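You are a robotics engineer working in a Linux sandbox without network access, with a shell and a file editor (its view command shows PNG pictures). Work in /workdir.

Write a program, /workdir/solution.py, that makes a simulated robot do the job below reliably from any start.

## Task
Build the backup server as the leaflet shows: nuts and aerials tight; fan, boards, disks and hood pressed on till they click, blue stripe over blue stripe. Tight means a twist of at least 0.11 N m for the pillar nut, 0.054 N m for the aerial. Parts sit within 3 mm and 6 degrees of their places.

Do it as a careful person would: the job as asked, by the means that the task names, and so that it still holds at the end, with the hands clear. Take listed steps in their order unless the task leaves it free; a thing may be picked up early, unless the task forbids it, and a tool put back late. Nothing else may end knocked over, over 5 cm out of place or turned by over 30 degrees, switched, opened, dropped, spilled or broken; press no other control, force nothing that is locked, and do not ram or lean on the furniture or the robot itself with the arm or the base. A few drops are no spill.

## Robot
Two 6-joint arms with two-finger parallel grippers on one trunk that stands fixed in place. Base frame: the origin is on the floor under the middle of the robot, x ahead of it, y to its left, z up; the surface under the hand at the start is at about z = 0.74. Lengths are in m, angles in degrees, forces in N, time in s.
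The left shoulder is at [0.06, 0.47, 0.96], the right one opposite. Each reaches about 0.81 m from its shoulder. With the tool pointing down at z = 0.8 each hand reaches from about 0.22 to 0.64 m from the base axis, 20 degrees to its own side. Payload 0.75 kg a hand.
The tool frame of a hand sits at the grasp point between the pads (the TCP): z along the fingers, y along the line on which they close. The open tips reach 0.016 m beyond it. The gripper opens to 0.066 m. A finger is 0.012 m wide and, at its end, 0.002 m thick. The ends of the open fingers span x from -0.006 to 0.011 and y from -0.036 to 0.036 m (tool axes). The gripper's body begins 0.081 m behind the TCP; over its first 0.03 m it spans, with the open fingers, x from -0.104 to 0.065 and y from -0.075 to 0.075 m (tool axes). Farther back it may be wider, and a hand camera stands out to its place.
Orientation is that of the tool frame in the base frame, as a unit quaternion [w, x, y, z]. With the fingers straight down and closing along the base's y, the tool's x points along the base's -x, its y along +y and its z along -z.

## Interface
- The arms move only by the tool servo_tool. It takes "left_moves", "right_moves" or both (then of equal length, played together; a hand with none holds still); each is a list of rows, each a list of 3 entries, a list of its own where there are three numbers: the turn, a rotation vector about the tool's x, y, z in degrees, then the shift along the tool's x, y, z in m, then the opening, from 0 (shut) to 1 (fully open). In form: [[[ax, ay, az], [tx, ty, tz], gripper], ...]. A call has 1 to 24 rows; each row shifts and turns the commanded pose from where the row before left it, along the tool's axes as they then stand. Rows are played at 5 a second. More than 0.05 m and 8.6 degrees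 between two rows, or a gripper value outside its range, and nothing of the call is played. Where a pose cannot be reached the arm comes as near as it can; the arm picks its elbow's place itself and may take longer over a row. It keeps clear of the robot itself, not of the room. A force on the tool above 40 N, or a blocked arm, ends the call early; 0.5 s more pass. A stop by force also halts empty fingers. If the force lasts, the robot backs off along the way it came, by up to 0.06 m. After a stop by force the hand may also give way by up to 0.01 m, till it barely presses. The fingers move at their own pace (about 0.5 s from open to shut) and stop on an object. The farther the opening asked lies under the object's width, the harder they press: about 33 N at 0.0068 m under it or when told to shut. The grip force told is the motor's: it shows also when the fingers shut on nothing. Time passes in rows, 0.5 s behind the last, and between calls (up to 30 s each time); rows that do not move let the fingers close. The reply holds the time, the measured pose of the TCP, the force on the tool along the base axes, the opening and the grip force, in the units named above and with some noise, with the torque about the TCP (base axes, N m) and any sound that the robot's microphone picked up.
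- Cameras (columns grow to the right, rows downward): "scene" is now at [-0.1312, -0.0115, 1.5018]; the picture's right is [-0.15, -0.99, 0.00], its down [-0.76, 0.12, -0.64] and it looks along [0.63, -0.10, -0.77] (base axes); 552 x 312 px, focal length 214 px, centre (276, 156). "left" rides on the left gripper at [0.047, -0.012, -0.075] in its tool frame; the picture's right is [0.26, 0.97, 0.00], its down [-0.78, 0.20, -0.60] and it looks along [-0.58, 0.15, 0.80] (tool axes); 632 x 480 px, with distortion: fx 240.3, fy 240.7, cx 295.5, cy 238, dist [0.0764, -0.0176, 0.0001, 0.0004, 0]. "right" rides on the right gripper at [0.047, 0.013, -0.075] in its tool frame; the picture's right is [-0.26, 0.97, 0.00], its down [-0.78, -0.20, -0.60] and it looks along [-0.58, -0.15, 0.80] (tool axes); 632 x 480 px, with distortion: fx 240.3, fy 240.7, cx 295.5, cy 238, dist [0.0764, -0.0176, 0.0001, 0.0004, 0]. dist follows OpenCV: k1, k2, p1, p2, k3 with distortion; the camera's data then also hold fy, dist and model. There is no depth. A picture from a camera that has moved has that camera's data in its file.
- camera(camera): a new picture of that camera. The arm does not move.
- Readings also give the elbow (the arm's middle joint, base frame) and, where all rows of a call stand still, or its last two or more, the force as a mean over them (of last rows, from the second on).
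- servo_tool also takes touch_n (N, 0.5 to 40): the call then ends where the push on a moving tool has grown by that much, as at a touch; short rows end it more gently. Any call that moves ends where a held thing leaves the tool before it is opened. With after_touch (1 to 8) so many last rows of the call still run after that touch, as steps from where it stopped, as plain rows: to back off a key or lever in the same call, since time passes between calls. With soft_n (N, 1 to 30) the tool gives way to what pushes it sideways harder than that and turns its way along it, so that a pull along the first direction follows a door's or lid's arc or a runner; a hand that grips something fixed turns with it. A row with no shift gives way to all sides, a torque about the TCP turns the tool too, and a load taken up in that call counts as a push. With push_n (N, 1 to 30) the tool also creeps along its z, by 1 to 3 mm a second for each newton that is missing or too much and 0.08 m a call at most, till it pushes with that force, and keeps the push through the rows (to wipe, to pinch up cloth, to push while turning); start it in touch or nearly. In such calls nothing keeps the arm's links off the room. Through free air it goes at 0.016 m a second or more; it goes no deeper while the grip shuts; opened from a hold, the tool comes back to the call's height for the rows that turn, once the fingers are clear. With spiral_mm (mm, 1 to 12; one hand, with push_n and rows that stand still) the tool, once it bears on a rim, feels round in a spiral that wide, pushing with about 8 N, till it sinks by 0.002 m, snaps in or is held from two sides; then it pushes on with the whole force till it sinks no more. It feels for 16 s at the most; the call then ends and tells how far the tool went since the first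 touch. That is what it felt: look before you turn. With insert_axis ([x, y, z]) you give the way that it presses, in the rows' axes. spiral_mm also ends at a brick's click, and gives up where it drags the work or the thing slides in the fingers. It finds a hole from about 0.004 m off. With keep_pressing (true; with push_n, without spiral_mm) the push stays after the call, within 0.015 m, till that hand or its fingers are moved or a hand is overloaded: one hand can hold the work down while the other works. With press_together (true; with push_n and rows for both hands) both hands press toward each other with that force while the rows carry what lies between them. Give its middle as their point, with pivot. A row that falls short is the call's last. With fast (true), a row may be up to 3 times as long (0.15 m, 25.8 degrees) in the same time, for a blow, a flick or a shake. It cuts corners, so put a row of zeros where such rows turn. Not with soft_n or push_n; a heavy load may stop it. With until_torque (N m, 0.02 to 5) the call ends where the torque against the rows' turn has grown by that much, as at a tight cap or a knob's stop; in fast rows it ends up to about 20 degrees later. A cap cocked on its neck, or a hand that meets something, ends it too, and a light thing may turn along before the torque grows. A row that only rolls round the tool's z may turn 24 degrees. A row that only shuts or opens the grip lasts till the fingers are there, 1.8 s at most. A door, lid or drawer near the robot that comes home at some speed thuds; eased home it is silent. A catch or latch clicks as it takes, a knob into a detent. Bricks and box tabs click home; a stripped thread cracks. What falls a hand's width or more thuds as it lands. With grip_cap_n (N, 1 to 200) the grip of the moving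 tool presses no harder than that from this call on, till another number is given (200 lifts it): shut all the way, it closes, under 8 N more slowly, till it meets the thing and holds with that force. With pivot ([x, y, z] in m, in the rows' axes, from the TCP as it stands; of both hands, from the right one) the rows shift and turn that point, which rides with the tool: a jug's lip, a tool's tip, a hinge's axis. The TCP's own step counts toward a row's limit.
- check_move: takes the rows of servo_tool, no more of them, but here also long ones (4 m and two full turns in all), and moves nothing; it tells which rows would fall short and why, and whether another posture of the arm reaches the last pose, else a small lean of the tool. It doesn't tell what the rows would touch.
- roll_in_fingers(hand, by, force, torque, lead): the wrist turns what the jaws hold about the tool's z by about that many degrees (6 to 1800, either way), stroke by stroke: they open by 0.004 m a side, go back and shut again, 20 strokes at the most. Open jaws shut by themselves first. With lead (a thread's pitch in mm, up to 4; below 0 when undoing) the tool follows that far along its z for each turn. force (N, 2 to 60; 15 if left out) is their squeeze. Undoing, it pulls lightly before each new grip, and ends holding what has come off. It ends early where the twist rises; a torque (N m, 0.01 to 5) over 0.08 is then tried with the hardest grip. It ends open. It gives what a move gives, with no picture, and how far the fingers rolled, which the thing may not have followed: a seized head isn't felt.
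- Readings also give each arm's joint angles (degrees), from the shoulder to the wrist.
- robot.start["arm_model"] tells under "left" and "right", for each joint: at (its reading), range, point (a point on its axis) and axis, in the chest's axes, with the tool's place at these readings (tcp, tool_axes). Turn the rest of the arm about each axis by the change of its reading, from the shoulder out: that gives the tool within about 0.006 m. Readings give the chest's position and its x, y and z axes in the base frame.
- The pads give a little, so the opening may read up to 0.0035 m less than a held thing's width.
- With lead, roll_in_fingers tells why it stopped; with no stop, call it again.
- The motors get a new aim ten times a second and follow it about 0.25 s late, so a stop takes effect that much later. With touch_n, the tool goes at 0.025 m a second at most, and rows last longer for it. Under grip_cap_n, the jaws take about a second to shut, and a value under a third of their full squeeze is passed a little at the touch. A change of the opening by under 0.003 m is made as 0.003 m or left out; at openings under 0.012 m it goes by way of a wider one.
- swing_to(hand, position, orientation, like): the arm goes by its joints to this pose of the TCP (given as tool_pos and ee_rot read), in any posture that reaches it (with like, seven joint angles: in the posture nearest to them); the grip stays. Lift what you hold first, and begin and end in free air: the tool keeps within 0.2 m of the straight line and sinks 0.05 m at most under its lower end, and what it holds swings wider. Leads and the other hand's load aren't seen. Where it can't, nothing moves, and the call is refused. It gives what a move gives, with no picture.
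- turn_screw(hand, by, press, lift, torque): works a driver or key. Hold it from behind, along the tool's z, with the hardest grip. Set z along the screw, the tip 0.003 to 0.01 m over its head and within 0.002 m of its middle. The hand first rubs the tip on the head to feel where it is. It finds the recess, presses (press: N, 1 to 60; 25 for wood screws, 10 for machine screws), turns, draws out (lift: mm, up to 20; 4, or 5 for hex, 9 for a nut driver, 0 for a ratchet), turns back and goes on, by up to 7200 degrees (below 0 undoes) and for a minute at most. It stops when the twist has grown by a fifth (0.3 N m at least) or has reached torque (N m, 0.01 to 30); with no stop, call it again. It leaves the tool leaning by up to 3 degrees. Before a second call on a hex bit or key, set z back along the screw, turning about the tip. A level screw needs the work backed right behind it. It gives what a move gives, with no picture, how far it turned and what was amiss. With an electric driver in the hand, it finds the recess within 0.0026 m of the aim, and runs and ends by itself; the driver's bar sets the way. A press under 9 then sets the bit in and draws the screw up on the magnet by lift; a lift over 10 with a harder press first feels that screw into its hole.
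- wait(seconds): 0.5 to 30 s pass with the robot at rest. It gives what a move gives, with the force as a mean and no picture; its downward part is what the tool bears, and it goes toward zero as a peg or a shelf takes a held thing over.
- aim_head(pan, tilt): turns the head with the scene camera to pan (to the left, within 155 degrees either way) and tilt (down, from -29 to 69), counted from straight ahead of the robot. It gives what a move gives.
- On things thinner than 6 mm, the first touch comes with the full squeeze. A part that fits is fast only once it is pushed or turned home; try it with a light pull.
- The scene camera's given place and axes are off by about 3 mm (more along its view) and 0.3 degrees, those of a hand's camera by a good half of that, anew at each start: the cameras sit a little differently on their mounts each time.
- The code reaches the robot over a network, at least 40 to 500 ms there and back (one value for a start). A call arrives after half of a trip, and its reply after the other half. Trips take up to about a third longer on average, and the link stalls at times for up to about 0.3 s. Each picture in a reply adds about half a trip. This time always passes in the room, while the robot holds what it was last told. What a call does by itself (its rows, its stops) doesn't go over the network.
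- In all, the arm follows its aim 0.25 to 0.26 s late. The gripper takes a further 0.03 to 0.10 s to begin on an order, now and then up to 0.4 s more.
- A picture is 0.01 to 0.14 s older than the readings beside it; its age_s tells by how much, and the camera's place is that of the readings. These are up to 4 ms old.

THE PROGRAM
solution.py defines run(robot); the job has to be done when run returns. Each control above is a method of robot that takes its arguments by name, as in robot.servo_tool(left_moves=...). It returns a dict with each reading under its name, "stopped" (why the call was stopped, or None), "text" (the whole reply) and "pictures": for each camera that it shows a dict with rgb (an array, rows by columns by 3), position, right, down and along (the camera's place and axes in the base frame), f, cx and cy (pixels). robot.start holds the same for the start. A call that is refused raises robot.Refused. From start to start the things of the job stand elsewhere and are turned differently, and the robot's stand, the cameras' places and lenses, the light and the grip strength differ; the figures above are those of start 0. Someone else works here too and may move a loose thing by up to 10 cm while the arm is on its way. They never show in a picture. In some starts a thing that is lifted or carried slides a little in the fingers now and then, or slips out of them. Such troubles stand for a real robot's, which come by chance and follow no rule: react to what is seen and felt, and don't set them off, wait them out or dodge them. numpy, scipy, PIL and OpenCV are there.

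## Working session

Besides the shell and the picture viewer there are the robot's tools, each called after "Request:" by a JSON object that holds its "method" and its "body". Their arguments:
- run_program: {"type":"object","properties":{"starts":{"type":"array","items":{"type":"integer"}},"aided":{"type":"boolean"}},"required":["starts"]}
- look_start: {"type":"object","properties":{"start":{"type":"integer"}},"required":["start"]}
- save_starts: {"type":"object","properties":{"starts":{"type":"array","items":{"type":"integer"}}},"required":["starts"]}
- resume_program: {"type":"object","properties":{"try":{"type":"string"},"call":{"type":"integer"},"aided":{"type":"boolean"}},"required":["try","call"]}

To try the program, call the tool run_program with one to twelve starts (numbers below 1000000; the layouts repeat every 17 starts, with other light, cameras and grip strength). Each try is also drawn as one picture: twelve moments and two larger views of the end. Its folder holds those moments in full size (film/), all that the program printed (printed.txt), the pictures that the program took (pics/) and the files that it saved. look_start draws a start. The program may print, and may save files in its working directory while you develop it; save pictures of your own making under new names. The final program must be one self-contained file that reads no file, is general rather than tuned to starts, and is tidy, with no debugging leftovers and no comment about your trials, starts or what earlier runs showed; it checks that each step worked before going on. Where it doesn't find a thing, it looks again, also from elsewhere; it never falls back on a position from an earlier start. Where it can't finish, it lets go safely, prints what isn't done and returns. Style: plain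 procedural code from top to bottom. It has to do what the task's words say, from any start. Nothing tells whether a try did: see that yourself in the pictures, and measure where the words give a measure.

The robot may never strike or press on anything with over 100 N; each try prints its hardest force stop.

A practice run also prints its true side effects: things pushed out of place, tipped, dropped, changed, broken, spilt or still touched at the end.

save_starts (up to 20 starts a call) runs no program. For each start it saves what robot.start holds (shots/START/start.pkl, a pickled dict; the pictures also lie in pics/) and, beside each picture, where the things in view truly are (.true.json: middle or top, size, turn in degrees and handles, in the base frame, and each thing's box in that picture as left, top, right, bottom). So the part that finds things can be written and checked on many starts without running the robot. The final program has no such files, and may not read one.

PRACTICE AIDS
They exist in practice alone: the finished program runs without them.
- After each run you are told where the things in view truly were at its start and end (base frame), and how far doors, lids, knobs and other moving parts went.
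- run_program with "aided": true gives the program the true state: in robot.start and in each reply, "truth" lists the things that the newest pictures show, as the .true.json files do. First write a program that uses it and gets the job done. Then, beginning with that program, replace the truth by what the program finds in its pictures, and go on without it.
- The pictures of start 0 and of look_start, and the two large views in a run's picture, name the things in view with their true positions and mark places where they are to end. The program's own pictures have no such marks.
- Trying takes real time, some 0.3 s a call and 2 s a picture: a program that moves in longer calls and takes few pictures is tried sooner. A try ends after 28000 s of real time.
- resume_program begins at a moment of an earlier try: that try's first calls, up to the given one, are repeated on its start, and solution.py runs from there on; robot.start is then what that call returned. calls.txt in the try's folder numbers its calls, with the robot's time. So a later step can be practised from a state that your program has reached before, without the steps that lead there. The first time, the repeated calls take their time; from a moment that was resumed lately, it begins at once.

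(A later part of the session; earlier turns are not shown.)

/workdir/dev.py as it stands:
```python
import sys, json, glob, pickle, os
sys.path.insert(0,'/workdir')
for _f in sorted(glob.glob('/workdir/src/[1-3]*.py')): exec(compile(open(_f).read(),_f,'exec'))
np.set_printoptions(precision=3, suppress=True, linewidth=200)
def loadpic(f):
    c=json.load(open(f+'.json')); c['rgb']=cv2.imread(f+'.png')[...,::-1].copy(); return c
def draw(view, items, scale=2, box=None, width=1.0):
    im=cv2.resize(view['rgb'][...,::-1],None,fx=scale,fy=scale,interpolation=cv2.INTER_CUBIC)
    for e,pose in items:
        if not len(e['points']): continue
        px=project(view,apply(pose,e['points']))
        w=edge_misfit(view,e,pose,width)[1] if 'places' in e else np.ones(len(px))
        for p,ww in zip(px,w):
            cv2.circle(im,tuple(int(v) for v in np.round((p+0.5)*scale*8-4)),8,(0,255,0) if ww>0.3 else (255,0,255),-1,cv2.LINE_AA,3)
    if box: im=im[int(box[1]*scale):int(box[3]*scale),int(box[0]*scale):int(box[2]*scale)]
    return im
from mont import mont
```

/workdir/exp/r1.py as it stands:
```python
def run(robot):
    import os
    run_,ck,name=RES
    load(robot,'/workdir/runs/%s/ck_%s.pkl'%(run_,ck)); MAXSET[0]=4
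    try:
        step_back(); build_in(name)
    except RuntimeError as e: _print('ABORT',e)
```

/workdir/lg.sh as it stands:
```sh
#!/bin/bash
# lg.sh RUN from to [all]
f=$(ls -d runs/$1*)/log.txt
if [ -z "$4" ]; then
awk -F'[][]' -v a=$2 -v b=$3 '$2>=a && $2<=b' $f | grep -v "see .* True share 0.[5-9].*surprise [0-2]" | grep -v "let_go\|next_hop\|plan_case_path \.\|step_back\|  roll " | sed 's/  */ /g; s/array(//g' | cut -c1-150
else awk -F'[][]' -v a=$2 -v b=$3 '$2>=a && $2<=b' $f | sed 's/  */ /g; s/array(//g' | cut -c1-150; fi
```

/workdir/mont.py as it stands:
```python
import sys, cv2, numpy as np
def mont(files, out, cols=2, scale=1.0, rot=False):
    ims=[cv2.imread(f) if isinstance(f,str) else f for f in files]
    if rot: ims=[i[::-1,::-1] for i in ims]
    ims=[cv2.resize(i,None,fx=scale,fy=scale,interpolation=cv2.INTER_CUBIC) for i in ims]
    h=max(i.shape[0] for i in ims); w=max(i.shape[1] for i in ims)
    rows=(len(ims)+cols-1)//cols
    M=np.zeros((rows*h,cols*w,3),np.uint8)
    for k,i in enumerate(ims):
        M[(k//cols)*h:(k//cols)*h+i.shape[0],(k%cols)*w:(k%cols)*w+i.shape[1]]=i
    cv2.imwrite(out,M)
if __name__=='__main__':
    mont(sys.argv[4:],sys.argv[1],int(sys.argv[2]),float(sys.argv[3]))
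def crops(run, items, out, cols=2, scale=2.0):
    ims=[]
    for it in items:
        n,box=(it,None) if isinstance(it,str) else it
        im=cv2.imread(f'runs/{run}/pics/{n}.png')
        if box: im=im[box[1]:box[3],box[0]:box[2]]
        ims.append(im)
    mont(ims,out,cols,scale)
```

```bash
cd /workdir && ./lg.sh 064 178 600 | sed 's/ T \[.*\] w/ w/' | head -50
```

```text
[209] find_small processor .
[209] close_views processor [363. 3. 762.]
[214] see case 0.7135844682740204 share 0.71 n 891 surprise 1.0 [-0.6 0.8 0.5 0.1 -0.1 -0.1]
[219] see case 0.5800429538217893 share 0.58 n 786 surprise 1.1 [ 0.5 -0.5 -0.2 -0. -0. -0.3]
[227] see case 0.4904754945839473 share 0.49 n 736 surprise 1.4 [-0.2 -0.9 0.5 0.1 0. 0.3]
[227] EXAMINED processor True 9s evidence 0.62 tilt 15 true [0.366, 0.005, 0.761] yaw -122.0 tilt 16 est-true [-3. -1. 1.]
[227] find_small done 33s (None, [363., 4., 760.]), np.float64(0.96), 'true [0.366, 0.005, 0.761] yaw -122.0 tilt 16 est-true [-3. -1. 1.]')
[227] plan_case_path done 3s 
[227] pick right processor [363 4 760 -30 15] lean -8 w 38 at [0. 0. 2.]
[232] see processor 0.684751951683422 share 0.68 n 135 surprise 1.0 [-0.3 0.7 -0.1 0.4 -0.2 0. ]
[234] see processor 0.6450969029051862 share 0.65 n 120 surprise 1.2 [ 0.2 0.1 0.1 0.3 -0.2 0. ]
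[243] pick done 15s ('F [ 1.6 -0.7 14.5] w 34.8 sq 33', [ 1.8, 0. , 2.8, -0. , 0.4, -0. ]))
[244] <servo_tool> stopped in row 3 (right hand): the held thing left the tool; the commanded pose is now the measured one ['stopped in row 3 (right h
[245] lose processor
[245] PRINT Setback with the processor: the processor is not where it was
[245] CHECKPOINT setback1 call 245
[277] find_small processor .
[277] close_views processor [361. 6. 763.]
[282] see case 0.5596923890277159 share 0.56 n 859 surprise 1.0 [-0.8 0.9 0.2 0.2 -0. -0.1]
[287] see case 0.5629461699441533 share 0.56 n 789 surprise 1.0 [ 0.3 -0.5 -0.4 -0.1 -0. -0.3]
[295] see case 0.4948792926402032 share 0.49 n 766 surprise 1.1 [-0.4 -0.8 0.2 0. 0. 0.2]
[295] EXAMINED processor True 9s evidence 0.69 tilt 14 true [0.364, 0.007, 0.761] yaw -123.0 tilt 15 est-true [-3. -1. 1.]
[295] find_small done 30s (None, [361., 6., 759.]), np.float64(0.97), 'true [0.364, 0.007, 0.761] yaw -123.0 tilt 15 est-true [-3. -1. 1.]')
[295] plan_case_path done 3s 
[295] pick right processor [361 6 759 57 14] lean 8 w 38 at [0. 0. 2.]
[300] see processor 0.7128348726009257 share 0.71 n 135 surprise 1.2 [ 0.5 0.2 0.3 -0.4 -0.4 -0. ]
[302] see processor 0.6876941004618995 share 0.69 n 117 surprise 1.2 [-0. -0. 0.3 -0.2 -0.3 -0. ]
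[307] pick done 12s ('F [-0.3 -0.3 6. ] w 36.2 sq 33', [-0.2, 0. , -0.8, 0. , 0.1, 0. ]))
[309] see processor 0.5615340055186147 share 0.56 n 108 surprise 2.6 [ 1.7 -0. 0.4 0.4 -1.9 -0.4]
[309] held processor [-1.2 -0.2 -1.5 -0.4 -1.8 0.3] true [0.363, 0.007, 0.789] yaw -123.0 tilt 15 est-true [-3. -1. 1.]
[309] set_down processor
[309] put right [404 -90 740 90 0]
[312] see processor 0.5712512111221909 share 0.57 n 180 surprise 5.4 [ 0.7 -0.1 -1.4 0.2 1.3 -0.2]
[312] held processor [-2.4 -0.3 -0.4 -0.6 -0.6 0.4] true [0.403, -0.091, 0.767] yaw -91.0 tilt 3 est-true [-2. -1. 1.]
[319] see processor 0.7394273716140036 share 0.74 n 191 surprise 1.1 [-0.6 1. -0.6 0. -0. -0.2]
[319] put done 9s F [ 0.4 0.4 -2.6] w 48.2 sq 0
[319] pick right processor [401 -91 740 90 0] lean 8 w 38 at [0. 0. 2.]
[323] see processor 0.7287242352318619 share 0.73 n 196 surprise 0.5 [-0.1 -0.1 0.1 -0. -0.1 -0.1]
[325] see processor 0.6448231490673908 share 0.64 n 209 surprise 0.5 [ 0.1 -0.1 -0. 0. -0. 0. ]
[333] pick done 7s ('F [1.5 3.1 8.3] w 36.2 sq 33', [ 0.2, -0. , 2.1, -0. , 0.1, -0. ]))
[335] see processor 0.6542002574120704 share 0.65 n 183 surprise 1.4 [ 0.8 -0.1 0.5 -0.1 0.1 0.1]
[335] held processor [-0.4 -0. 1.6 0.1 0.1 -0.1] true [0.4, -0.093, 0.768] yaw -91.0 tilt 1 est-true [-2. -1. -0.]
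[335] line_up right [-33 0 17 0 0] 0.006500000000000001 False
[338] see processor 0.39950156731378755 share 0.40 n 129 surprise 1.9 [-0.2 0. 0.6 -0. -0.2 0. ]
[338] see case 0.6859693444364116 share 0.69 n 750 surprise 2.4 [-2.3 1.1 0.6 0.3 0.4 -0. ]
[338] held processor [-0.2 -0. 1.1 0.1 -0. -0.1] true [0.345, 0.035, 0.793] yaw -1.0 tilt 1 est-true [-3. -0. -1.]
[340] see processor 0.4978315028541098 share 0.50 n 158 surprise 1.4 [-0.1 0.1 0.4 -0. -0.3 0. ]
[340] see case 0.6888338578231419 share 0.69 n 695 surprise 1.8 [-0.5 0.2 -0.2 0. 0. -0. ]
[340] held processor [ 0. -0. 0.7 0.1 -0.3 -0.1] true [0.346, 0.035, 0.768] yaw -1.0 tilt 1 est-true [-2. -0. -0.]
[341] line_up done 6s [ 0. -0. 0.7 0.1 -0.3 -0.1]
```

```bash
cd /workdir && wc -l src/* && cat src/80_job.py && cat src/47_search.py
```

```text
    80 src/10_geometry.py
    60 src/15_kinematics.py
   125 src/20_shapes.py
   119 src/25_parts.py
   230 src/30_vision.py
   172 src/35_world.py
   198 src/40_arms.py
   116 src/42_room.py
   170 src/45_looking.py
   461 src/47_search.py
   198 src/50_grips.py
   113 src/55_case.py
   166 src/60_handling.py
    94 src/65_ways.py
   315 src/70_fitting.py
    70 src/80_job.py
  2687 total


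# ---------------------------------------------------------------- the job

def step_back():
    """After a step has gone wrong: frees the hands of what is fixed and lifts them clear."""
    for hand in HANDS:
        if held_by(hand) == "case":
            release_case(hand)
        if not held_by(hand) and ARMS[hand]["opening"] == 0:
            set_width(hand, ARMS[hand]["width"] + 0.01)
        if clearance(pose_of(hand), moving_balls(hand), [hand]) < 0.015:
            rise(hand, 0.04)


def build_in(name):
    """Fits one part, trying anew when something goes wrong. True if it is home."""
    names, stuck = list(SEATS)[list(SEATS).index(name):], False
    for attempt in range(10):
        try:
            if attempt:
                step_back()
            find_strays()
            if attempt and holder_of(name) and kind_of(name) not in EDGE_ON + LARGE:
                ARMS[holder_of(name)]["grip"]["cost"] += 0.3
                set_down(name)
            if stuck:
                bring_case([name] + names, 3)
            elif not in_place(name) and not holder_of(name):
                if name == "processor" or work_costs(pose_of("case")[None], [name])[0] > 2.5:
                    bring_case(names)
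            fit(name)
            return True
        except (Trouble, SESSION["robot"].Refused) as trouble:
            print("Setback with the " + name + ":", trouble)
            stuck = isinstance(trouble, OutOfReach) and not stuck
    return False


def lower_and_open(hand):
    """Lets go of a part where it is, as low as it will go."""
    for _ in range(30):
        if clearance(pose_of(hand), moving_balls(hand), [hand]) > 6 * MM:
            glide(hand, raised(hand, ARMS[hand]["joints"], -8 * MM), 2)
    let_go(hand, None)
    rise(hand, 0.05)


def withdraw():
    """Leaves the hands empty and clear of the work."""
    for hand in HANDS:
        for step in (step_back, lambda: held_by(hand) and set_down(held_by(hand)),
                     lambda: held_by(hand) and lower_and_open(hand), lambda: park(hand)):
            try:
                step()
            except (Trouble, SESSION["robot"].Refused) as trouble:
                print("Setback in withdrawing:", trouble)


def run(robot):
    wake_arms(robot)
    undone = list(SEATS)
    try:
        first_survey()
        while undone and build_in(undone[0]):
            del undone[0]
    except (Trouble, robot.Refused) as trouble:
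        print("Cannot begin:", trouble)
    withdraw()
    print("Not done: " + ", ".join(undone) if undone else "The server is built.")


# ---------------------------------------------------------------- searching the table

CELL = 3 * MM
CELLS = np.stack(np.meshgrid(np.arange(0.14, 0.72, CELL), np.arange(-0.45, 0.60, CELL), indexing="ij"), -1)
LYING = {"nut": at(-20, 0, 4.46) @ spin(Y, 82.3 * DEG), "aerial": at(-40, 0, 7.1) @ spin(Y, 91.8 * DEG)}
# The colour that gives a thing away, the height at which it shows (mm), and the turns that its patch leaves open.
SIGNS = {"case": ("board", 10, (0, 180)), "hood": ("hood", 86, (0, 180)), "card holder": ("wood", 14, (0, 180)),
         "peg holder": ("wood", 14, (0, 180)), "fan": ("red", 10, (0, 22, 45, 67)), "nut": ("brass", 8, (0, 180)),
         "heat sink": ("fins", 20, (0, 22, 45, 67, 90, 112, 135, 157)),
         "aerial": ("black", 8, (0, 180))}


def rests_of(name):
    """The ways in which a thing may rest on the table."""
    return ([LYING[kind_of(name)]] if kind_of(name) in LYING else []) + [np.eye(4)]


def tint(rgb):
    """Redness, blueness and brightness, as logarithms against the table's colour."""
    level = np.log((np.asarray(rgb, np.float32) + 8) / (np.array(LOOKS["table"][0], np.float32) + 8))
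    return np.stack([level[..., 0] - level[..., 1], level[..., 2] - level[..., 1], level[..., 1]], -1)


def likeness(view, look):
    """How much each pixel looks like this material, from 0 to 1."""
    if "tint" not in view:
        view["tint"] = tint(view["image"] / view["gain"].astype(np.float32))
    aim = tint(LOOKS[{"fins": "table", "black": "soot"}.get(look, look)][0])
    colour, strength = view["tint"][..., :2], norm(aim[:2])
    if strength < 0.2:
        off = (view["tint"] - aim) / (0.07 + 0.1 * strength, 0.07 + 0.1 * strength, {"table": 0.5, "hood": 0.3, "black": 0.45}.get(look, 0.7))
    else:
        along, across = colour @ aim[:2] / strength, colour @ (aim[1], -aim[0]) / strength
        off = np.dstack([np.log(np.maximum(along, 1e-3) / strength) / (0.45 if look == "wood" else 0.75),
                         np.arctan2(across, along) / 0.25, (view["tint"][..., 2] - aim[2]) / 0.8])
    like = np.exp(-0.5 * (np.square(np.square(off))).sum(-1)).astype(np.float32)
    if look == "fins":
        grey = np.log(view["rgb"].mean(-1, dtype=np.float32) + 20)
        stripes = cv2.medianBlur(cv2.blur(np.abs(grey - cv2.medianBlur(grey, 5)), (3, 3)), 5)
        like = cv2.blur(like, (5, 5)) * np.clip(stripes / 0.04 - 0.5, 0, 1)
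    return like


def camera_of(view):
    node = NODES[view["hand"]]
    return tool_pose(view["hand"], view["joints"] + node["offsets"]) @ NODES[view["hand"] + " camera"]["pose"]


def table_map(views, look, height, but=None):
    """For each cell of the table, the best likeness that any view shows at this height over it.

    Fingers and shaded walls are black too, so for that look only cells count that nothing known hides.
    """
    points = np.dstack([CELLS, np.full(CELLS.shape[:2], TABLE_Z + height)])
    best = np.zeros(CELLS.shape[:2], np.float32)
    for view in views:
        seen = apply(inverse(camera_of(view)), points)
        pixels = project(view, seen)
        shows = in_picture(view, pixels) & (seen[..., 2] > 0.05)
        if look == "black":
            shows &= SESSION["bare"] > 0.012
            shows[shows] = cast(seen[shows] / seen[shows, 2:], bodies_in(recall(view), but), Z)[0] > seen[shows, 2]
            shows = cv2.erode(shows.astype(np.uint8), np.ones((3, 3)))
        best = np.maximum(best, sample(likeness(view, look), pixels) * shows)
    return best


def stencil(shape, rest, look):
    """The thing from above: positive where it has this look, negative on a band round that patch."""
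    size = int(np.abs(apply(rest, [shape["low"], shape["high"]])).max() * 1.5 / CELL + 7)
    inside = np.zeros((2 * size + 1, 2 * size + 1), np.uint8)
    for solid in [solid for solid in shape["solids"] if solid["look"] == look or solid["seen"] == 1]:
        outline = apply(rest, solid_corners(solid))[:, 1::-1] / CELL + size
        cv2.fillConvexPoly(inside, cv2.convexHull(np.round(outline * 16).astype(np.int32)), int(solid["look"] == look), shift=4)
    outer = cv2.fillConvexPoly(inside.copy(), cv2.convexHull(cv2.findNonZero(inside)), 1)
    band = cv2.dilate(outer, np.ones((11, 11))) - cv2.dilate(outer, np.ones((3, 3)))
    return (inside / inside.sum() - band / band.sum()).astype(np.float32)


def likely_places(name, views, rest, count):
    """The poses on the table at which the views show the most of the thing's colour."""
    look, height, turns = SIGNS[kind_of(name)]
    found = table_map(views, look, height * MM, name)
    for thing in THINGS:
        if thing in NODES and not rides_on(thing, name) and pose_of(thing)[2, 3] < TABLE_Z + 0.05:
            if SIGNS.get(kind_of(thing), ("",))[0] == look or kind_of(thing) in ("hood", "disk"):
                found[covered(thing, CELL)] = 0
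    if kind_of(name) == "aerial":
        found += covered("hood", 0) * table_map(views, look, pose_of("hood")[2, 3] - TABLE_Z + (86 + height) * MM, name)
    kernel = stencil(shape_of(name), rest, look)
    yaws = np.arange(0, 360 if name == "case" else 180, 5 if len(turns) < 3 else 30)
    middle = (len(kernel) // 2,) * 2
    scores = np.array([cv2.filter2D(found, -1, cv2.warpAffine(kernel, cv2.getRotationMatrix2D(middle, float(yaw), 1), kernel.shape),
                                    borderType=cv2.BORDER_CONSTANT) for yaw in yaws])
    best, places = scores.max(0), []
    while len(places) < count and best.max() > 0.15:
        cell = np.unravel_index(best.argmax(), best.shape)
        places.append([flat(*CELLS[cell], (yaws[scores[:, cell[0], cell[1]].argmax()] + extra) * DEG) for extra in turns])
        best[norm(CELLS - CELLS[cell]) < 0.025] = 0
    return places


def best_first(views, name):
    worth = [shown(view, name) for view in views]
    return [views[i] for i in np.argsort(worth)[::-1] if worth[i] > 0.05 * max(worth)]


def support(view, name):
    """The share of a thing's edges that the view shows at their places."""
    eye = inverse(pose_of(recall(view)["hand"] + " camera"))
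    pose = eye @ pose_of(name)
    edges = visible_edges(view, shape_of(name), pose, bodies_in(view), eye[:3, 2])
    if len(edges["points"]) < 8:
        return 0.25
    find_edges(view, edges, pose, 4)
    return edge_misfit(view, edges, pose, 2.5)[1].mean()


def stands_out(view, name):
    """From 0 to 1, how well the view's colours bear out a rod, which has too few edges, or the processor's grey lid."""
    eye = inverse(pose_of(recall(view)["hand"] + " camera"))
    if name == "processor":
        lid = project(view, apply(eye @ pose_of(name), 10 * MM * circle(8) + shape_of(name)["high"] * Z))
        return min(1.5 * (norm(tint(sample(view["image"], lid[None])[0] / view["gain"])[:, :2]) < 0.25).mean(), 1)
    if kind_of(name) not in RODS:
        return 1.0
    points = apply(eye @ pose_of(name), np.outer(np.linspace(0.1, 0.9, 12), shape_of(name)["high"] * Z)[:, None] + 2 * MM * circle(4))
    points = points.reshape(-1, 3)
    (depth, there, _), (behind, gone, _) = (cast(points / points[:, 2:], bodies_in(view, but), eye[:3, 2]) for but in (None, name))
    seen, there, gone = tint(sample(view["image"], project(view, points)[None])[0] / view["gain"]), tint(there), tint(gone)
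    shares = ((seen - gone) * (there - gone)).sum(1) / np.maximum(norm(there - gone), 0.1) ** 2
    votes = np.sign(shares - (0.25 if kind_of(name) == "nut" else 0.5)) * (norm(there - gone) > 0.6)
    return np.clip(2.5 * votes[depth < behind].sum() / max((depth < behind).sum(), 8), 0, 1)


def stored_in(holder):
    return [part for part in STORES if STORES[part][0] == holder and part not in SESSION["origins"]]


def lay(name, place, rest, shifts, turns):
    """Notes a thing as resting on the table; a holder is noted with its parts."""
    rolls = kind_of(name) in RODS and rest[2, 2] < 0.9
    note(name, None, place @ rest,
         spread_about(inverse(rest), (shifts, shifts, 7 if rolls else 0.2), (0.1, 15 if rolls else 0.1, turns)))
    for part in stored_in(name):
        note(part, name, STORES[part][1], spread((0.5, 0.5, 0.2), 1.0))


def on_top(name, place, rest):
    """The place, lifted till the thing lies on what is there."""
    lifted = frame(p=np.outer(np.arange(0, 0.11, 2 * MM), Z)) @ place
    return lifted[(clearance(lifted @ rest, balls_of(name), [name], table=False) > -1.5 * MM).argmax()]


def credit(name):
    """How credible a thing is where it is noted: not at all where its twin is, and less where the fingers have missed it."""
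    if any(kind_of(twin) == kind_of(name) and norm(between(twin, name)[:3, 3]) < 8 * MM
           for twin in THINGS if twin in NODES and twin != name):
        return 0
    return 0.75 ** sum(missed == name and norm(place - pose_of(name)[:3, 3]) < 0.012 for missed, place in SESSION["misses"])


def trial_places(name, views, rest):
    """Fits a thing at its likely places. Gives each one that a view bears out, with its score."""
    trials, turns = [], 3 if name in LARGE else 9
    for places in likely_places(name, views, rest, 3):
        if name not in LARGE:
            tops = [on_top(name, place, rest) for place in places]
            places = [top for top in tops if top[2, 3] > TABLE_Z + 4 * MM] + places
        lay(name, places[0], rest, 4, turns)
        for view in best_first(views, name)[:1 if name in LARGE else 2]:
            for place in places:
                lay(name, place, rest, 4, turns)
                fit = fit_thing(recall(view), name)
                if fit is not None and fit["share"] > 0.3:
                    NODES[name]["pose"] = pose_of(view["hand"] + " camera") @ fit["pose"]
                    shares = [fit["share"]] + [support(view, part) for part in stored_in(name)]
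                    score = np.mean(shares) * (1 - 5 / len(fit["edges"]["points"])) * stands_out(view, name)
                    trials += [(score * credit(name), place, rest, turns)] if score > 0.36 and credit(name) else []
        if trials and max(trial[0] for trial in trials) > 0.62:
            break
    return trials


def search(name, views, rests):
    """Looks for a thing anywhere on the table, resting in one of these ways, and notes it. False if no view shows it."""
    before = beliefs()
    trials = [trial for rest in rests for trial in trial_places(name, views, rest)]
    if not trials:
        believe(*before)
        return False
    place, rest, turns = max(trials, key=lambda trial: trial[0])[1:]
    lay(name, place, rest, 4, turns)
    for view in best_first(views, name):
        notice(recall(view), name)
    return True


def ground(name):
    """Takes in that a loose part touches what lies under it."""
    drops = np.arange(10, -18, -0.25) * MM
    gaps = clearance(frame(p=np.outer(drops, Z)) @ pose_of(name), balls_of(name), [name])
    clear = gaps > min(gaps[0] - 0.1 * MM, 0)
    if not clear.all():
        level = frame(pose_of(name)[:3, :3].T)
        insist(None, name, above(pose_of(name), drops[clear.argmin()]), spread_about(level, (50, 50, 0.4), 90))


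def think_again(views):
    """Goes through the views once more from the present estimate, which is now near enough for every fit."""
    DOUBT[:] = 0
    for hand in HANDS:
        loosen(hand, WOBBLE)
        loosen(hand + " camera", MOUNT_DOUBT)
        loosen(hand + " joints", 0.15 * OFFSETS_DOUBT)
    calibrate(views)
    found = [name for name in THINGS if name in NODES and NODES[name]["parent"] is None]
    for name in found:
        rest = rests_of(name)[0]
        lay(name, pose_of(name) @ inverse(rest), rest, 4, 3)
    for name in found:
        for view in best_first(views, name):
            notice(recall(view), name)
        if kind_of(name) in RODS:
            ground(name)


def distance_from(cells):
    return cv2.distanceTransform((~cells).astype(np.uint8), cv2.DIST_L2, 5) * CELL


def covered(name, margin, pose=None):
    """The cells of the table that lie under a thing or within this margin of it."""
    shape, pose = shape_of(name), pose_of(name) if pose is None else pose
    corners = apply(pose, shape["low"] + (shape["high"] - shape["low"]) * np.array(list(np.ndindex(2, 2, 2))))
    cells = np.zeros(CELLS.shape[:2], np.uint8)
    cv2.fillConvexPoly(cells, cv2.convexHull(np.round((corners[:, :2] - CELLS[0, 0])[:, ::-1] / CELL).astype(np.int32)), 1)
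    return distance_from(cells > 0) <= margin


def map_the_table(views):
    """Notes for each cell how far it is from the table's edges and from things that are no part of the job."""
    bare = table_map(views, "table", 0) > 0.3
    under = np.any([covered(name, 0) for name in THINGS], axis=0)
    rows, columns = np.flatnonzero(under.any(1)), np.flatnonzero(under.any(0))
    SESSION["far"] = CELLS[rows[-1], 0, 0] + 0.01
    bare |= np.any([covered(name, 0.045 if name == "hood" else 0.02) for name in THINGS], axis=0)
    near = np.flatnonzero(bare[:, columns[0]:columns[-1]].mean(1) > 0.75)[0]
    SESSION["near"] = CELLS[near, 0, 0]
    bare[:near] = bare[rows[-1] + 4:] = bare[:, :max(columns[0] - 3, 0)] = False
    bare = cv2.medianBlur(bare.astype(np.uint8), 5)
    SESSION["bare"] = cv2.distanceTransform(np.pad(bare, 1), cv2.DIST_L2, 5)[1:-1, 1:-1] * CELL


def camera_at(x, y, z, tip, swivel):
    """A hand's camera that looks down, tipped forward and swivelled by so many degrees."""
    return frame(turn(Z, swivel * DEG) @ turn(Y, -tip * DEG) @ np.array([[0, 1, 0], [1, 0, 0], [0, 0, -1]]), (x, y, z))


LOOKOUTS = ({"left": ((0.30, 0.13, 1.09, 22, 0), (0.31, 0.10, 1.12, 48, -10), (0.33, 0.33, 1.12, 50, 5), (0.29, 0.32, 1.13, 28, 0)),
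             "right": ((0.30, -0.13, 1.09, 20, 0), (0.28, -0.06, 1.12, 38, 10), (0.34, -0.14, 1.12, 52, 0))},
            {"left": ((0.42, 0.19, 1.08, 38, -30), (0.47, 0.32, 1.08, 34, 0), (0.29, 0.05, 1.08, 24, -20), (0.38, 0.46, 1.10, 25, 0)),
             "right": ((0.42, -0.19, 1.08, 38, 30), (0.47, -0.33, 1.08, 32, 10), (0.30, -0.30, 1.08, 15, 0))})


def views_from(lookouts):
    views = []
    for hand in HANDS:
        if held_by(hand) != "hood":
            park(other(hand))
            if not held_by(hand):
                set_width(hand, FULL_WIDTH)
            for lookout in lookouts[hand]:
                travel(hand, joints_for(hand, camera_at(*lookout) @ inverse(MOUNTS[hand])))
                views.append(take_view(hand))
            park(hand)
    return views


def first_survey():
    """Finds all that the job needs, and maps the table."""
    views = []
    for lookouts in LOOKOUTS:
        views += views_from(lookouts)
        calibrate(views)
        missing = [name for name in LARGE + ("fan", "heat sink", "nut 1", "nut 2")
                   if name not in NODES and not search(name, views, rests_of(name)[:1])]
        if not missing:
            think_again(views)
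            map_the_table(views)
        back_to_now()
        if not missing:
            return
    raise Trouble("not found: " + ", ".join(missing))


def still_near(name, views):
    """Looks for a thing within a few centimetres of where it was."""
    face = face_of(name)
    return any([notice(recall(view), face, creep(shifts, shifts / 2), name)
                for view, shifts in zip(best_first(views, face), (8, 2, 2))])


def sits_on_seat(name):
    """True if a part stands on its seat, whether fast or not."""
    offs = np.array([to_twist(pose) for pose in inverse(SEATS[name][1]) @ between(SEATS[name][0], name) @ seat_turns(name)])
    return norm(offs * (1, 1, 0.5, 0.02, 0.02, 0.01)).min() < 3.5 * MM


def find_large(name, views):
    """Notes where the views show the case, the hood or a holder that has gone astray. False if they do not."""
    if name in HOLDERS and search(name, views, rests_of(name)) or name in NODES and still_near(name, views):
        return True
    if face_of(name) == name:
        return search(name, views, rests_of(name))
    seat = SEATS["hood"][1]
    if not search("hood", views, [seat]):
        return False
    note("case", None, pose_of("hood") @ inverse(seat), creep(2, 1))
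    note("hood", "case", seat, spread(0.2, 0.1))
    return True


def haunts(name):
    """Where a part may be (parent, pose, doubt): where it was, where it was taken from, and on its seat.

    The processor has no colour that gives it away, so it is also tried all round those places.
    """
    base, seat = SEATS[name]
    nodes = [node for node in (NODES.get(name), SESSION["origins"].get(name)) if node]
    if name in SESSION["origins"] and (base == "case" or in_place(base)):
        nodes.append(dict(parent=base, pose=seat @ shift(z=2 * MM)))
    places = [(node["parent"], node["pose"], spread(2, 3)) for node in nodes]
    if name == "processor":
        ends, spots = np.array([(pose_of(parent) @ pose)[:2, 3] for parent, pose, _ in places]), CELLS[::12, ::12].reshape(-1, 2)
        near = (norm(spots[:, None] - ends).mean(1) < norm(ends - ends.mean(0)).mean() + 0.08) & (SESSION["bare"][::12, ::12].ravel() > 0)
        places += [(None, on_top(name, flat(*spot, 0), np.eye(4)), spread((8, 8, 1), (0.5, 0.5, 18))) for spot in spots[near]]
    return places


def evidence(name, views):
    """How well these views bear out a part where it is noted."""
    return np.mean([support(view, name) * stands_out(view, name) for view in views] or 0)


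def sightings(name, views):
    """What the views suggest about a part that has gone astray, as scores with beliefs, the best first."""
    before, trials = beliefs(), []
    for haunt in haunts(name) + [None]:
        if haunt:
            note(name, *haunt)
            found = any([notice(recall(view), name) for view in best_first(views, name)[:2]])
        else:
            found = kind_of(name) in SIGNS and search(name, views, rests_of(name))
        trials += [(evidence(name, best_first(views, name)[:2]) * credit(name), beliefs())] if found else []
        believe(*before)
    rest = rests_of(name)[0]
    for places in likely_places(name, views, rest, 2) if kind_of(name) in SIGNS else ():
        lay(name, on_top(name, places[0], rest), rest, 4, 9)
        trials.append((0.3 * credit(name), beliefs()))
        believe(*before)
    return sorted([trial for trial in trials if trial[0] > 0.2], key=lambda trial: -trial[0])


def middle_of(name):
    return frame(p=(shape_of(name)["low"] + shape_of(name)["high"]) / 2)


def close_views(name):
    """Looks at a loose part from near by, from three sides."""
    back_to_now()
    point, views = (pose_of(name) @ middle_of(name))[:3, 3], []
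    eyes = eyes_on(point, (140, 155), (0.15, 0.2))
    rays, bodies = eyes[:, :3, 3] - point, [(shape, shift(*-point) @ pose) for shape, pose in bodies_before("left", name)]
    costs = 8 * norm(rays) + 3 * (cast(rays, bodies, Z)[0] < 1) + np.zeros((2, 1))
    for h, hand in enumerate(HANDS):
        tools = eyes @ inverse(MOUNTS[hand])
        costs[h] += ease(hand, tools) + np.where((clearance(tools, hand_balls(FULL_WIDTH)) < 0.025) | bool(held_by(hand)), np.inf, 0)
    while len(views) < 3 and np.isfinite(costs.min()):
        h, i = np.unravel_index(costs.argmin(), costs.shape)
        park(HANDS[1 - h])
        set_width(HANDS[h], FULL_WIDTH)
        travel(HANDS[h], readings_for(HANDS[h], eyes[i] @ inverse(MOUNTS[HANDS[h]])))
        views.append(look(HANDS[h]))
        for thing in LARGE:
            if shown(views[-1], face_of(thing)) > 1:
                notice(views[-1], face_of(thing))
        costs += 2 * np.exp(-(norm(unit(rays) - unit(rays[i])) / 0.6) ** 2)
    return views


def tumbles(name):
    """Ways in which a part may lie about its present middle: a rod along any axis, anything else tilted."""
    middle, is_rod = middle_of(name), kind_of(name) in RODS
    swings = [bearing @ spin(Y, tilt * DEG) @ inverse(bearing) for tilt in np.arange(0, 181 if is_rod else 46, 22.5 if is_rod else 15)
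              for bearing in spins(1 + int(14 * np.sin(tilt * DEG)))]
    twirls = spin(Z, np.array([0] if is_rod else [0, 22, 45, 67] + [90, 112, 135, 157] * (name == "heat sink")) * DEG)
    return (pose_of(name) @ middle @ np.array(swings)[:, None] @ twirls @ inverse(middle)).reshape(-1, 4, 4)


def examine(name, views):
    """Finds from close views how a part lies that may have landed on something. False if they do not bear it out."""
    before, trials, doubt = beliefs(), [], spread_about(middle_of(name), 4, 7)
    for pose in tumbles(name) if views else ():
        note(name, None, pose, doubt)
        fit = fit_thing(recall(views[0]), name)
        trials += [(fit["share"], pose_of(views[0]["hand"] + " camera") @ fit["pose"])] if fit else []
    results = []
    for _, pose in sorted(trials, key=lambda trial: -trial[0])[:12]:
        believe(*before)
        note(name, None, pose, doubt)
        for view in views:
            notice(recall(view), name)
        results.append((evidence(name, views), beliefs()))
    score, belief = max(results, key=lambda result: result[0], default=(0, before))
    believe(*belief)
    return score > 0.3


def find_small(name, views):
    """Notes where a part is that has gone astray. False if it is nowhere to be seen."""
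    before, base = beliefs(), SEATS[name][0]
    for score, belief in sightings(name, views)[:3]:
        believe(*belief)
        seated = base in NODES and sits_on_seat(name)
        if not seated and NODES[name]["parent"] in (None, base):
            attach(name, None)
            ground(name)
        place = pose_of(name)[:3, 3]
        plain = seated or NODES[name]["parent"] or clearance(pose_of(name), balls_of(name), [name], table=False) > 5 * MM
        if score > 0.4 and plain or kind_of(name) not in EDGE_ON and credit(name) > 0.7 and examine(name, close_views(name)):
            if base in NODES and sits_on_seat(name):
                attach(name, base)
            SESSION["origins"].setdefault(name, dict(NODES[name]))
            return True
        SESSION["misses"].append((name, place))
    believe(*before)
    return False


def find_strays():
    """Looks all over the table for the things that have gone astray."""
    views = []
    for lookouts in LOOKOUTS:
        if not SESSION["astray"]:
            return
        views += views_from(lookouts)
        for name in LARGE:
            if name not in SESSION["astray"] and NODES[name]["parent"] is None:
                still_near(name, views)
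        for name in sorted(SESSION["astray"], key=lambda name: (name not in LARGE, THINGS.index(name))):
            was = pose_of(name)[:3, 3] if name in NODES else np.zeros(3)
            if (find_large if name in LARGE else find_small)(name, views):
                SESSION["astray"].remove(name)
                if norm(pose_of(name)[:3, 3] - was) < 5 * MM and name not in [missed for missed, _ in SESSION["misses"]]:
                    SESSION["dim"].add(name)
        back_to_now()
    if SESSION["astray"]:
        raise Trouble("nowhere to be seen: " + ", ".join(SESSION["astray"]))
```

```bash
cd /workdir && cat exp/dev.py && cat res.sh && cat lg.sh && ls
```

```text
# ---- development harness (not part of the final program)
import pickle, time, os
_LOG=[None]; _N=[0]; _TRUTH={}
KIND={'server case':'case','server hood':'hood','slotted holder':'card holder','peg holder':'peg holder','cooling fan':'fan','pillar nut':'nut','heat sink':'heat sink','processor':'processor','aerial':'aerial','hard disk':'disk','memory module':'memory','wireless card':'wireless card'}
np.set_printoptions(precision=2,suppress=True,linewidth=200)
def log(*a):
    if _LOG[0] is None: _LOG[0]=open('log.txt','a')
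    _LOG[0].write(' '.join(map(str,('[%d]'%_N[0],)+a))+'\n'); _LOG[0].flush()
def say(*a): log(*a); print(*a)
def tw(T): t=to_twist(T); return np.round(np.r_[t[:3]/MM,t[3:]/DEG],1)
class Spy:
    def __init__(s,r): s.r=r; s.start=r.start; s.Refused=r.Refused
    def __getattr__(s,k):
        def f(**kw):
            _N[0]+=1; rep=getattr(s.r,k)(**kw)
            if rep.get('truth') is not None and rep.get('pictures'): _TRUTH['now']=rep['truth']
            lines=[l for l in rep.get('text','').replace('. ','.\n').split('\n') if any(w in l.lower() for w in ('click','snap','thud','crack','sound','heard','left the','slid','slip'))]
            if rep.get('stopped') or lines: log('   <%s>'%k,rep.get('stopped'),lines)
            return rep
        return f
def save(tag):
    pickle.dump((NODES,DOUBT,ARMS,{k:v for k,v in SESSION.items() if k!='robot'},_N[0]),open('ck_%s.pkl'%tag.replace(' ','_'),'wb')); log('CHECKPOINT',tag,'call',_N[0])
def load(robot,path):
    n,d,a,s,c=pickle.load(open(path,'rb')); NODES.update(n); DOUBT[:]=d; ARMS.update(a)
    for h in HANDS:
        ARMS[h].setdefault('drift',np.zeros(6))
        if held_by(h): ARMS[h]['grip']=next(g for g in GRIPS[kind_of(held_by(h))] if np.allclose(g['pose'],ARMS[h]['grip']['pose']))
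    pass; SESSION.update(dict(astray=set(),dim=set(),origins={},misses=[]),**s); SESSION.update(robot=Spy(robot),heard=""); _N[0]=c
def truth(name):
    ts=[t for t in _TRUTH.get('now',[]) if KIND.get(t['name'])==kind_of(name)]
    if not ts or name not in NODES: return None
    c=apply(pose_of(name),(shape_of(name)['low']+shape_of(name)['high'])/2); t=min(ts,key=lambda t:norm(t['centre']-c))
    return 'true %s yaw %s tilt %s est-true %s'%(t['centre'],t['yaw'],t['tilt'],np.round((c-t['centre'])/MM,0))
_notice=notice; _take_view=take_view; _fit_thing=fit_thing; _LAST={}
def fit_thing(view,name,*a,**k):
    _LAST['fit']=f=_fit_thing(view,name,*a,**k); return f
def notice(view,name,*a,**k):
    r=_notice(view,name,*a,**k); f=_LAST['fit']
    if view.get('call')==_N[0] and not SESSION.get('quiet'):
        log('   see',name,r,f and 'share %.2f n %d surprise %.1f %s'%(f['share'],len(f['edges']['points']),f['surprise'],np.round(np.r_[f['twist'][:3]/MM,f['twist'][3:]/DEG],1)))
        if f:
            im=view.setdefault('drawn',cv2.resize(view['rgb'][...,::-1],None,fx=2,fy=2,interpolation=cv2.INTER_CUBIC)); e=f['edges']
            for p,w in zip(project(view,apply(f['pose'],e['points'])),edge_misfit(view,e,f['pose'],1.0)[1]):
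                cv2.circle(im,tuple(int(v) for v in np.round((p+0.5)*16-4)),8,(0,255,0) if w>0.3 else (255,0,255),-1,cv2.LINE_AA,3)
            cv2.imwrite('see_%04d.jpg'%_N[0],im)
    return r
def take_view(hand):
    v=_take_view(hand); v['call']=_N[0]; return v
def state(h): a=ARMS[h]; return 'F %s T %s w %.1f sq %.0f'%(a['force'],a['torque'],a['width']/MM,a['squeeze'])
def _wrap(fname,after=None):
    f=globals()[fname]
    def g(*a,**k):
        d=lambda x: x if isinstance(x,str) else ('lean %s w %.0f at %s'%(x['lean'],x['width']/MM,np.round(x['pads'][:3,3]/MM)) if isinstance(x,dict) else (np.round(np.r_[x[:3,3]/MM,heading(x)/DEG,np.arccos(np.clip(x[2,2],-1,1))/DEG]).astype(int) if getattr(x,'shape',0)==(4,4) else (x if np.isscalar(x) else '.')))
        log(fname,*[d(x) for x in a]); t=time.time(); r=f(*a,**k)
        if after: log('  ',fname,'done %.0fs'%(time.time()-t),after(*a))
        return r
    globals()[fname]=g
_wrap('pick',lambda h,n,*a:(state(h),tw(NODES[n]['pose']@ARMS[h]['grip']['pose'])))
_wrap('put',lambda h,*a:state(h)); _wrap('let_go',lambda h,*a:state(h)); _wrap('plan_case_path',lambda *a:''); _wrap('next_hop',lambda *a:'')
_close_views=close_views
def close_views(n):
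    log('close_views',n,np.round((pose_of(n)@middle_of(n))[:3,3]/MM)); vs=_close_views(n)
    pickle.dump((n,beliefs(),{h:dict(ARMS[h]) for h in HANDS},{k:v for k,v in SESSION.items() if k!='robot'},[{k:v for k,v in w.items() if k in ('rgb','told','focal','centre','dist','gain','hand','width','joints','call')} for w in vs],_TRUTH.get('now')),open('close_%d.pkl'%_N[0],'wb')); return vs
_examine=examine
def examine(n,vs):
    SESSION['quiet']=True; t=time.time(); r=_examine(n,vs); SESSION['quiet']=False
    log('EXAMINED',n,r,'%.0fs'%(time.time()-t),'evidence %.2f'%evidence(n,vs),'tilt %.0f'%(np.arccos(pose_of(n)[2,2])/DEG),truth(n)); return r
#!/bin/bash
# res.sh RUN CK NAME : build a resume of one part from a checkpoint
echo "RES=('$1','$2','$3')" > exp/r0.py
python3 build.py exp/dev.py exp/fitlog.py exp/r0.py exp/r1.py
grep "CHECKPOINT ${2//_/ } " runs/$1/log.txt
#!/bin/bash
# lg.sh RUN from to [all]
f=$(ls -d runs/$1*)/log.txt
if [ -z "$4" ]; then
awk -F'[][]' -v a=$2 -v b=$3 '$2>=a && $2<=b' $f | grep -v "see .* True share 0.[5-9].*surprise [0-2]" | grep -v "let_go\|next_hop\|plan_case_path \.\|step_back\|  roll " | sed 's/  */ /g; s/array(//g' | cut -c1-150
else awk -F'[][]' -v a=$2 -v b=$3 '$2>=a && $2<=b' $f | sed 's/  */ /g; s/array(//g' | cut -c1-150; fi
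allmock.sh
allplan.sh
an1.py
an2.py
an3.py
an4.py
an_d.py
an_mv.py
an_mv2.py
an_mv3.py
an_mv4.py
an_mv5.py
an_mv6.py
an_n.py
an_p.py
ba0.py
base_explore.py
build.py
c3.py
c4.py
c5.py
c6.py
c_case.py
c_case2.py
c_models.py
c_nut.py
c_nut2.py
c_nut3.py
c_parts.py
c_pts.py
c_pts2.py
cal2.py
calib.py
casefits.pkl
ckcam.py
clean_v1.py
dev.py
drops.py
e1.py
ed.py
exp
fing0.py
fing1.py
fitsag.py
full.py
kerr.py
kin.py
lay.py
lg.sh
m.py
mock.py
models_p.py
mont.py
pics
plot.py
pushes.py
res.sh
rp.py
runs
shots
solution.py
src
src_old
start0
sv.py
t1.py
t10.py
t11.py
t12.py
t13.py
t14.py
t15.py
t2.py
t3.py
t4.py
t5.py
t6.py
t7.py
t8.py
t9.py
t_plan.py
t_search.py
tf.py
tf2.py
truth_tab.py
tw.py
v
```

```bash
cd /workdir && cat exp/fitlog.py exp/r1.py; sed -i 's/see .\* True share 0.\[5-9\].\*surprise \[0-2\]/see .* share 0.[5-9].*surprise [0-2]/' lg.sh; sed -i "s/log('   see',name,r,f and/log('   see',name,bool(r),f and/" exp/dev.py; grep CHECKPOINT runs/060_start141/log.txt; grep CHECKPOINT runs/057_start87/log.txt
```

```text
def rel(n,seat): t=off_seat(n,seat); return np.round(np.r_[t[:3]/MM,t[3:]/DEG],1)
def inhand(h): return tw(NODES[held_by(h)]['pose']@ARMS[h]['grip']['pose']) if held_by(h) else None
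_roll=roll
def roll(h,angle,*a):
    r=_roll(h,angle,*a); log('     roll %.0f twist %.2f w %.1f'%(angle/DEG,twist_on(h),ARMS[h]['width']/MM)); return r
_push=push_down
def push_down(h,seat,height,force,*a):
    r=_push(h,seat,height,force,*a); n=held_by(h); log('     push to %.1f %dN ->'%(height/MM,force),rel(n,SEATS[n][1])[:3],np.round(r[3:]/DEG,1),state(h)); return r
_watch=watch
def watch(h):
    n=held_by(h); a=rel(n,SEATS[n][1]); _watch(h); log('   WATCH',n,a,'->',rel(n,SEATS[n][1]))
_wrap('square_up',lambda h:inhand(h)); _wrap('start_thread',lambda h,s:state(h)); _wrap('take_again',lambda h,n,*a:(state(h),np.round(between(h,n)[:3,3]/MM,1),truth(n)))
_wrap('line_up',lambda h,*a:inhand(h)); [_wrap(k,lambda n,v:n in NODES and (NODES[n]['parent'],np.round(pose_of(n)[:3,3]/MM),np.round(pose_of(n)[2,2],2),truth(n))) for k in ('find_small','find_large')]; _wrap('lose');  _wrap('set_down'); _wrap('step_back')
_wrap('draw_case',lambda p:(tw(inverse(pose_of('case'))@p[-1]),truth('case')))
_look=look
def look(h,*n):
    v=_look(h,*n); k=held_by(h)
    if k=='case': T=pose_of(k); log('     carrying',np.round(np.r_[T[:3,3]/MM,heading(T)/DEG,T[2,:2]/DEG],1),inhand(h),'load %.1f'%ARMS[h]['load'],state(h),truth(k))
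    elif k: log('     held',k,inhand(h),truth(k))
    return v
_move=move; MOVES=[]
def move(h,stops,pace=0.03,free=True):
    import inspect
    q0=ARMS[h]['joints'].copy(); sl=ARMS[h]['slack'].copy(); _move(h,stops,pace,free); a=ARMS[h]
    e=jacobian(h,stops[-1])[:3]@(a['joints']-stops[-1])
    with open('moves.pkl','ab') as f: pickle.dump(dict(n=_N[0],hand=h,start=([q0]+stops)[-2],q0=q0,goal=stops[-1],aim=a['aim'].copy(),got=a['joints'].copy(),slack=sl,load=a['load'],wrench=on_part(h,stops[-1],a['load']*Z),held=held_by(h),free=free,pace=pace,by=inspect.stack()[1].function),f)
_build_in=build_in
def build_in(n):
    t=time.time(); c=_N[0]; r=_build_in(n); log('BUILT',n,r,'calls',_N[0]-c,'real %.0f'%(time.time()-t),truth(n)); save('done '+n); return r
_print=print
_SET=[0]; MAXSET=[8]
def print(*a):
    log('PRINT',*a); _print('[%d]'%_N[0],*a)
    if str(a[0]).startswith('Setback'):
        _SET[0]+=1; save('setback%d'%_SET[0])
        if _SET[0]>=MAXSET[0]: raise RuntimeError('too many setbacks')
def say(*a): print(*a)
_wake=wake_arms
def wake_arms(r): _wake(Spy(r))
_survey=first_survey
def first_survey(): _survey(); save('survey')
_run=run
def run(r):
    try: _run(r)
    except RuntimeError as e: _print('ABORT',e)
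_close=close_on
def close_on(h,n,g):
    try: _close(h,n,g)
    except Trouble: log('   MISSED',n,'wanted %.1f'%(g['width']/MM),_W[0]); raise
_W=[None]; _sw=set_width
def set_width(h,w):
    _sw(h,w)
    if w==0: _W[0]=state(h)
def run(robot):
    import os
    run_,ck,name=RES
    load(robot,'/workdir/runs/%s/ck_%s.pkl'%(run_,ck)); MAXSET[0]=4
    try:
        step_back(); build_in(name)
    except RuntimeError as e: _print('ABORT',e)
[31] CHECKPOINT survey call 31
[144] CHECKPOINT done processor call 144
[173] CHECKPOINT done heat sink call 173
[260] CHECKPOINT setback1 call 260
[319] CHECKPOINT setback2 call 319
[378] CHECKPOINT setback3 call 378
[413] CHECKPOINT setback4 call 413
[448] CHECKPOINT setback5 call 448
[483] CHECKPOINT setback6 call 483
[518] CHECKPOINT setback7 call 518
[553] CHECKPOINT setback8 call 553
[31] CHECKPOINT survey call 31
[145] CHECKPOINT setback1 call 145
[182] CHECKPOINT setback2 call 182
[220] CHECKPOINT setback3 call 220
[258] CHECKPOINT setback4 call 258
[292] CHECKPOINT setback5 call 292
[325] CHECKPOINT setback6 call 325
[357] CHECKPOINT setback7 call 357
[389] CHECKPOINT setback8 call 389
```

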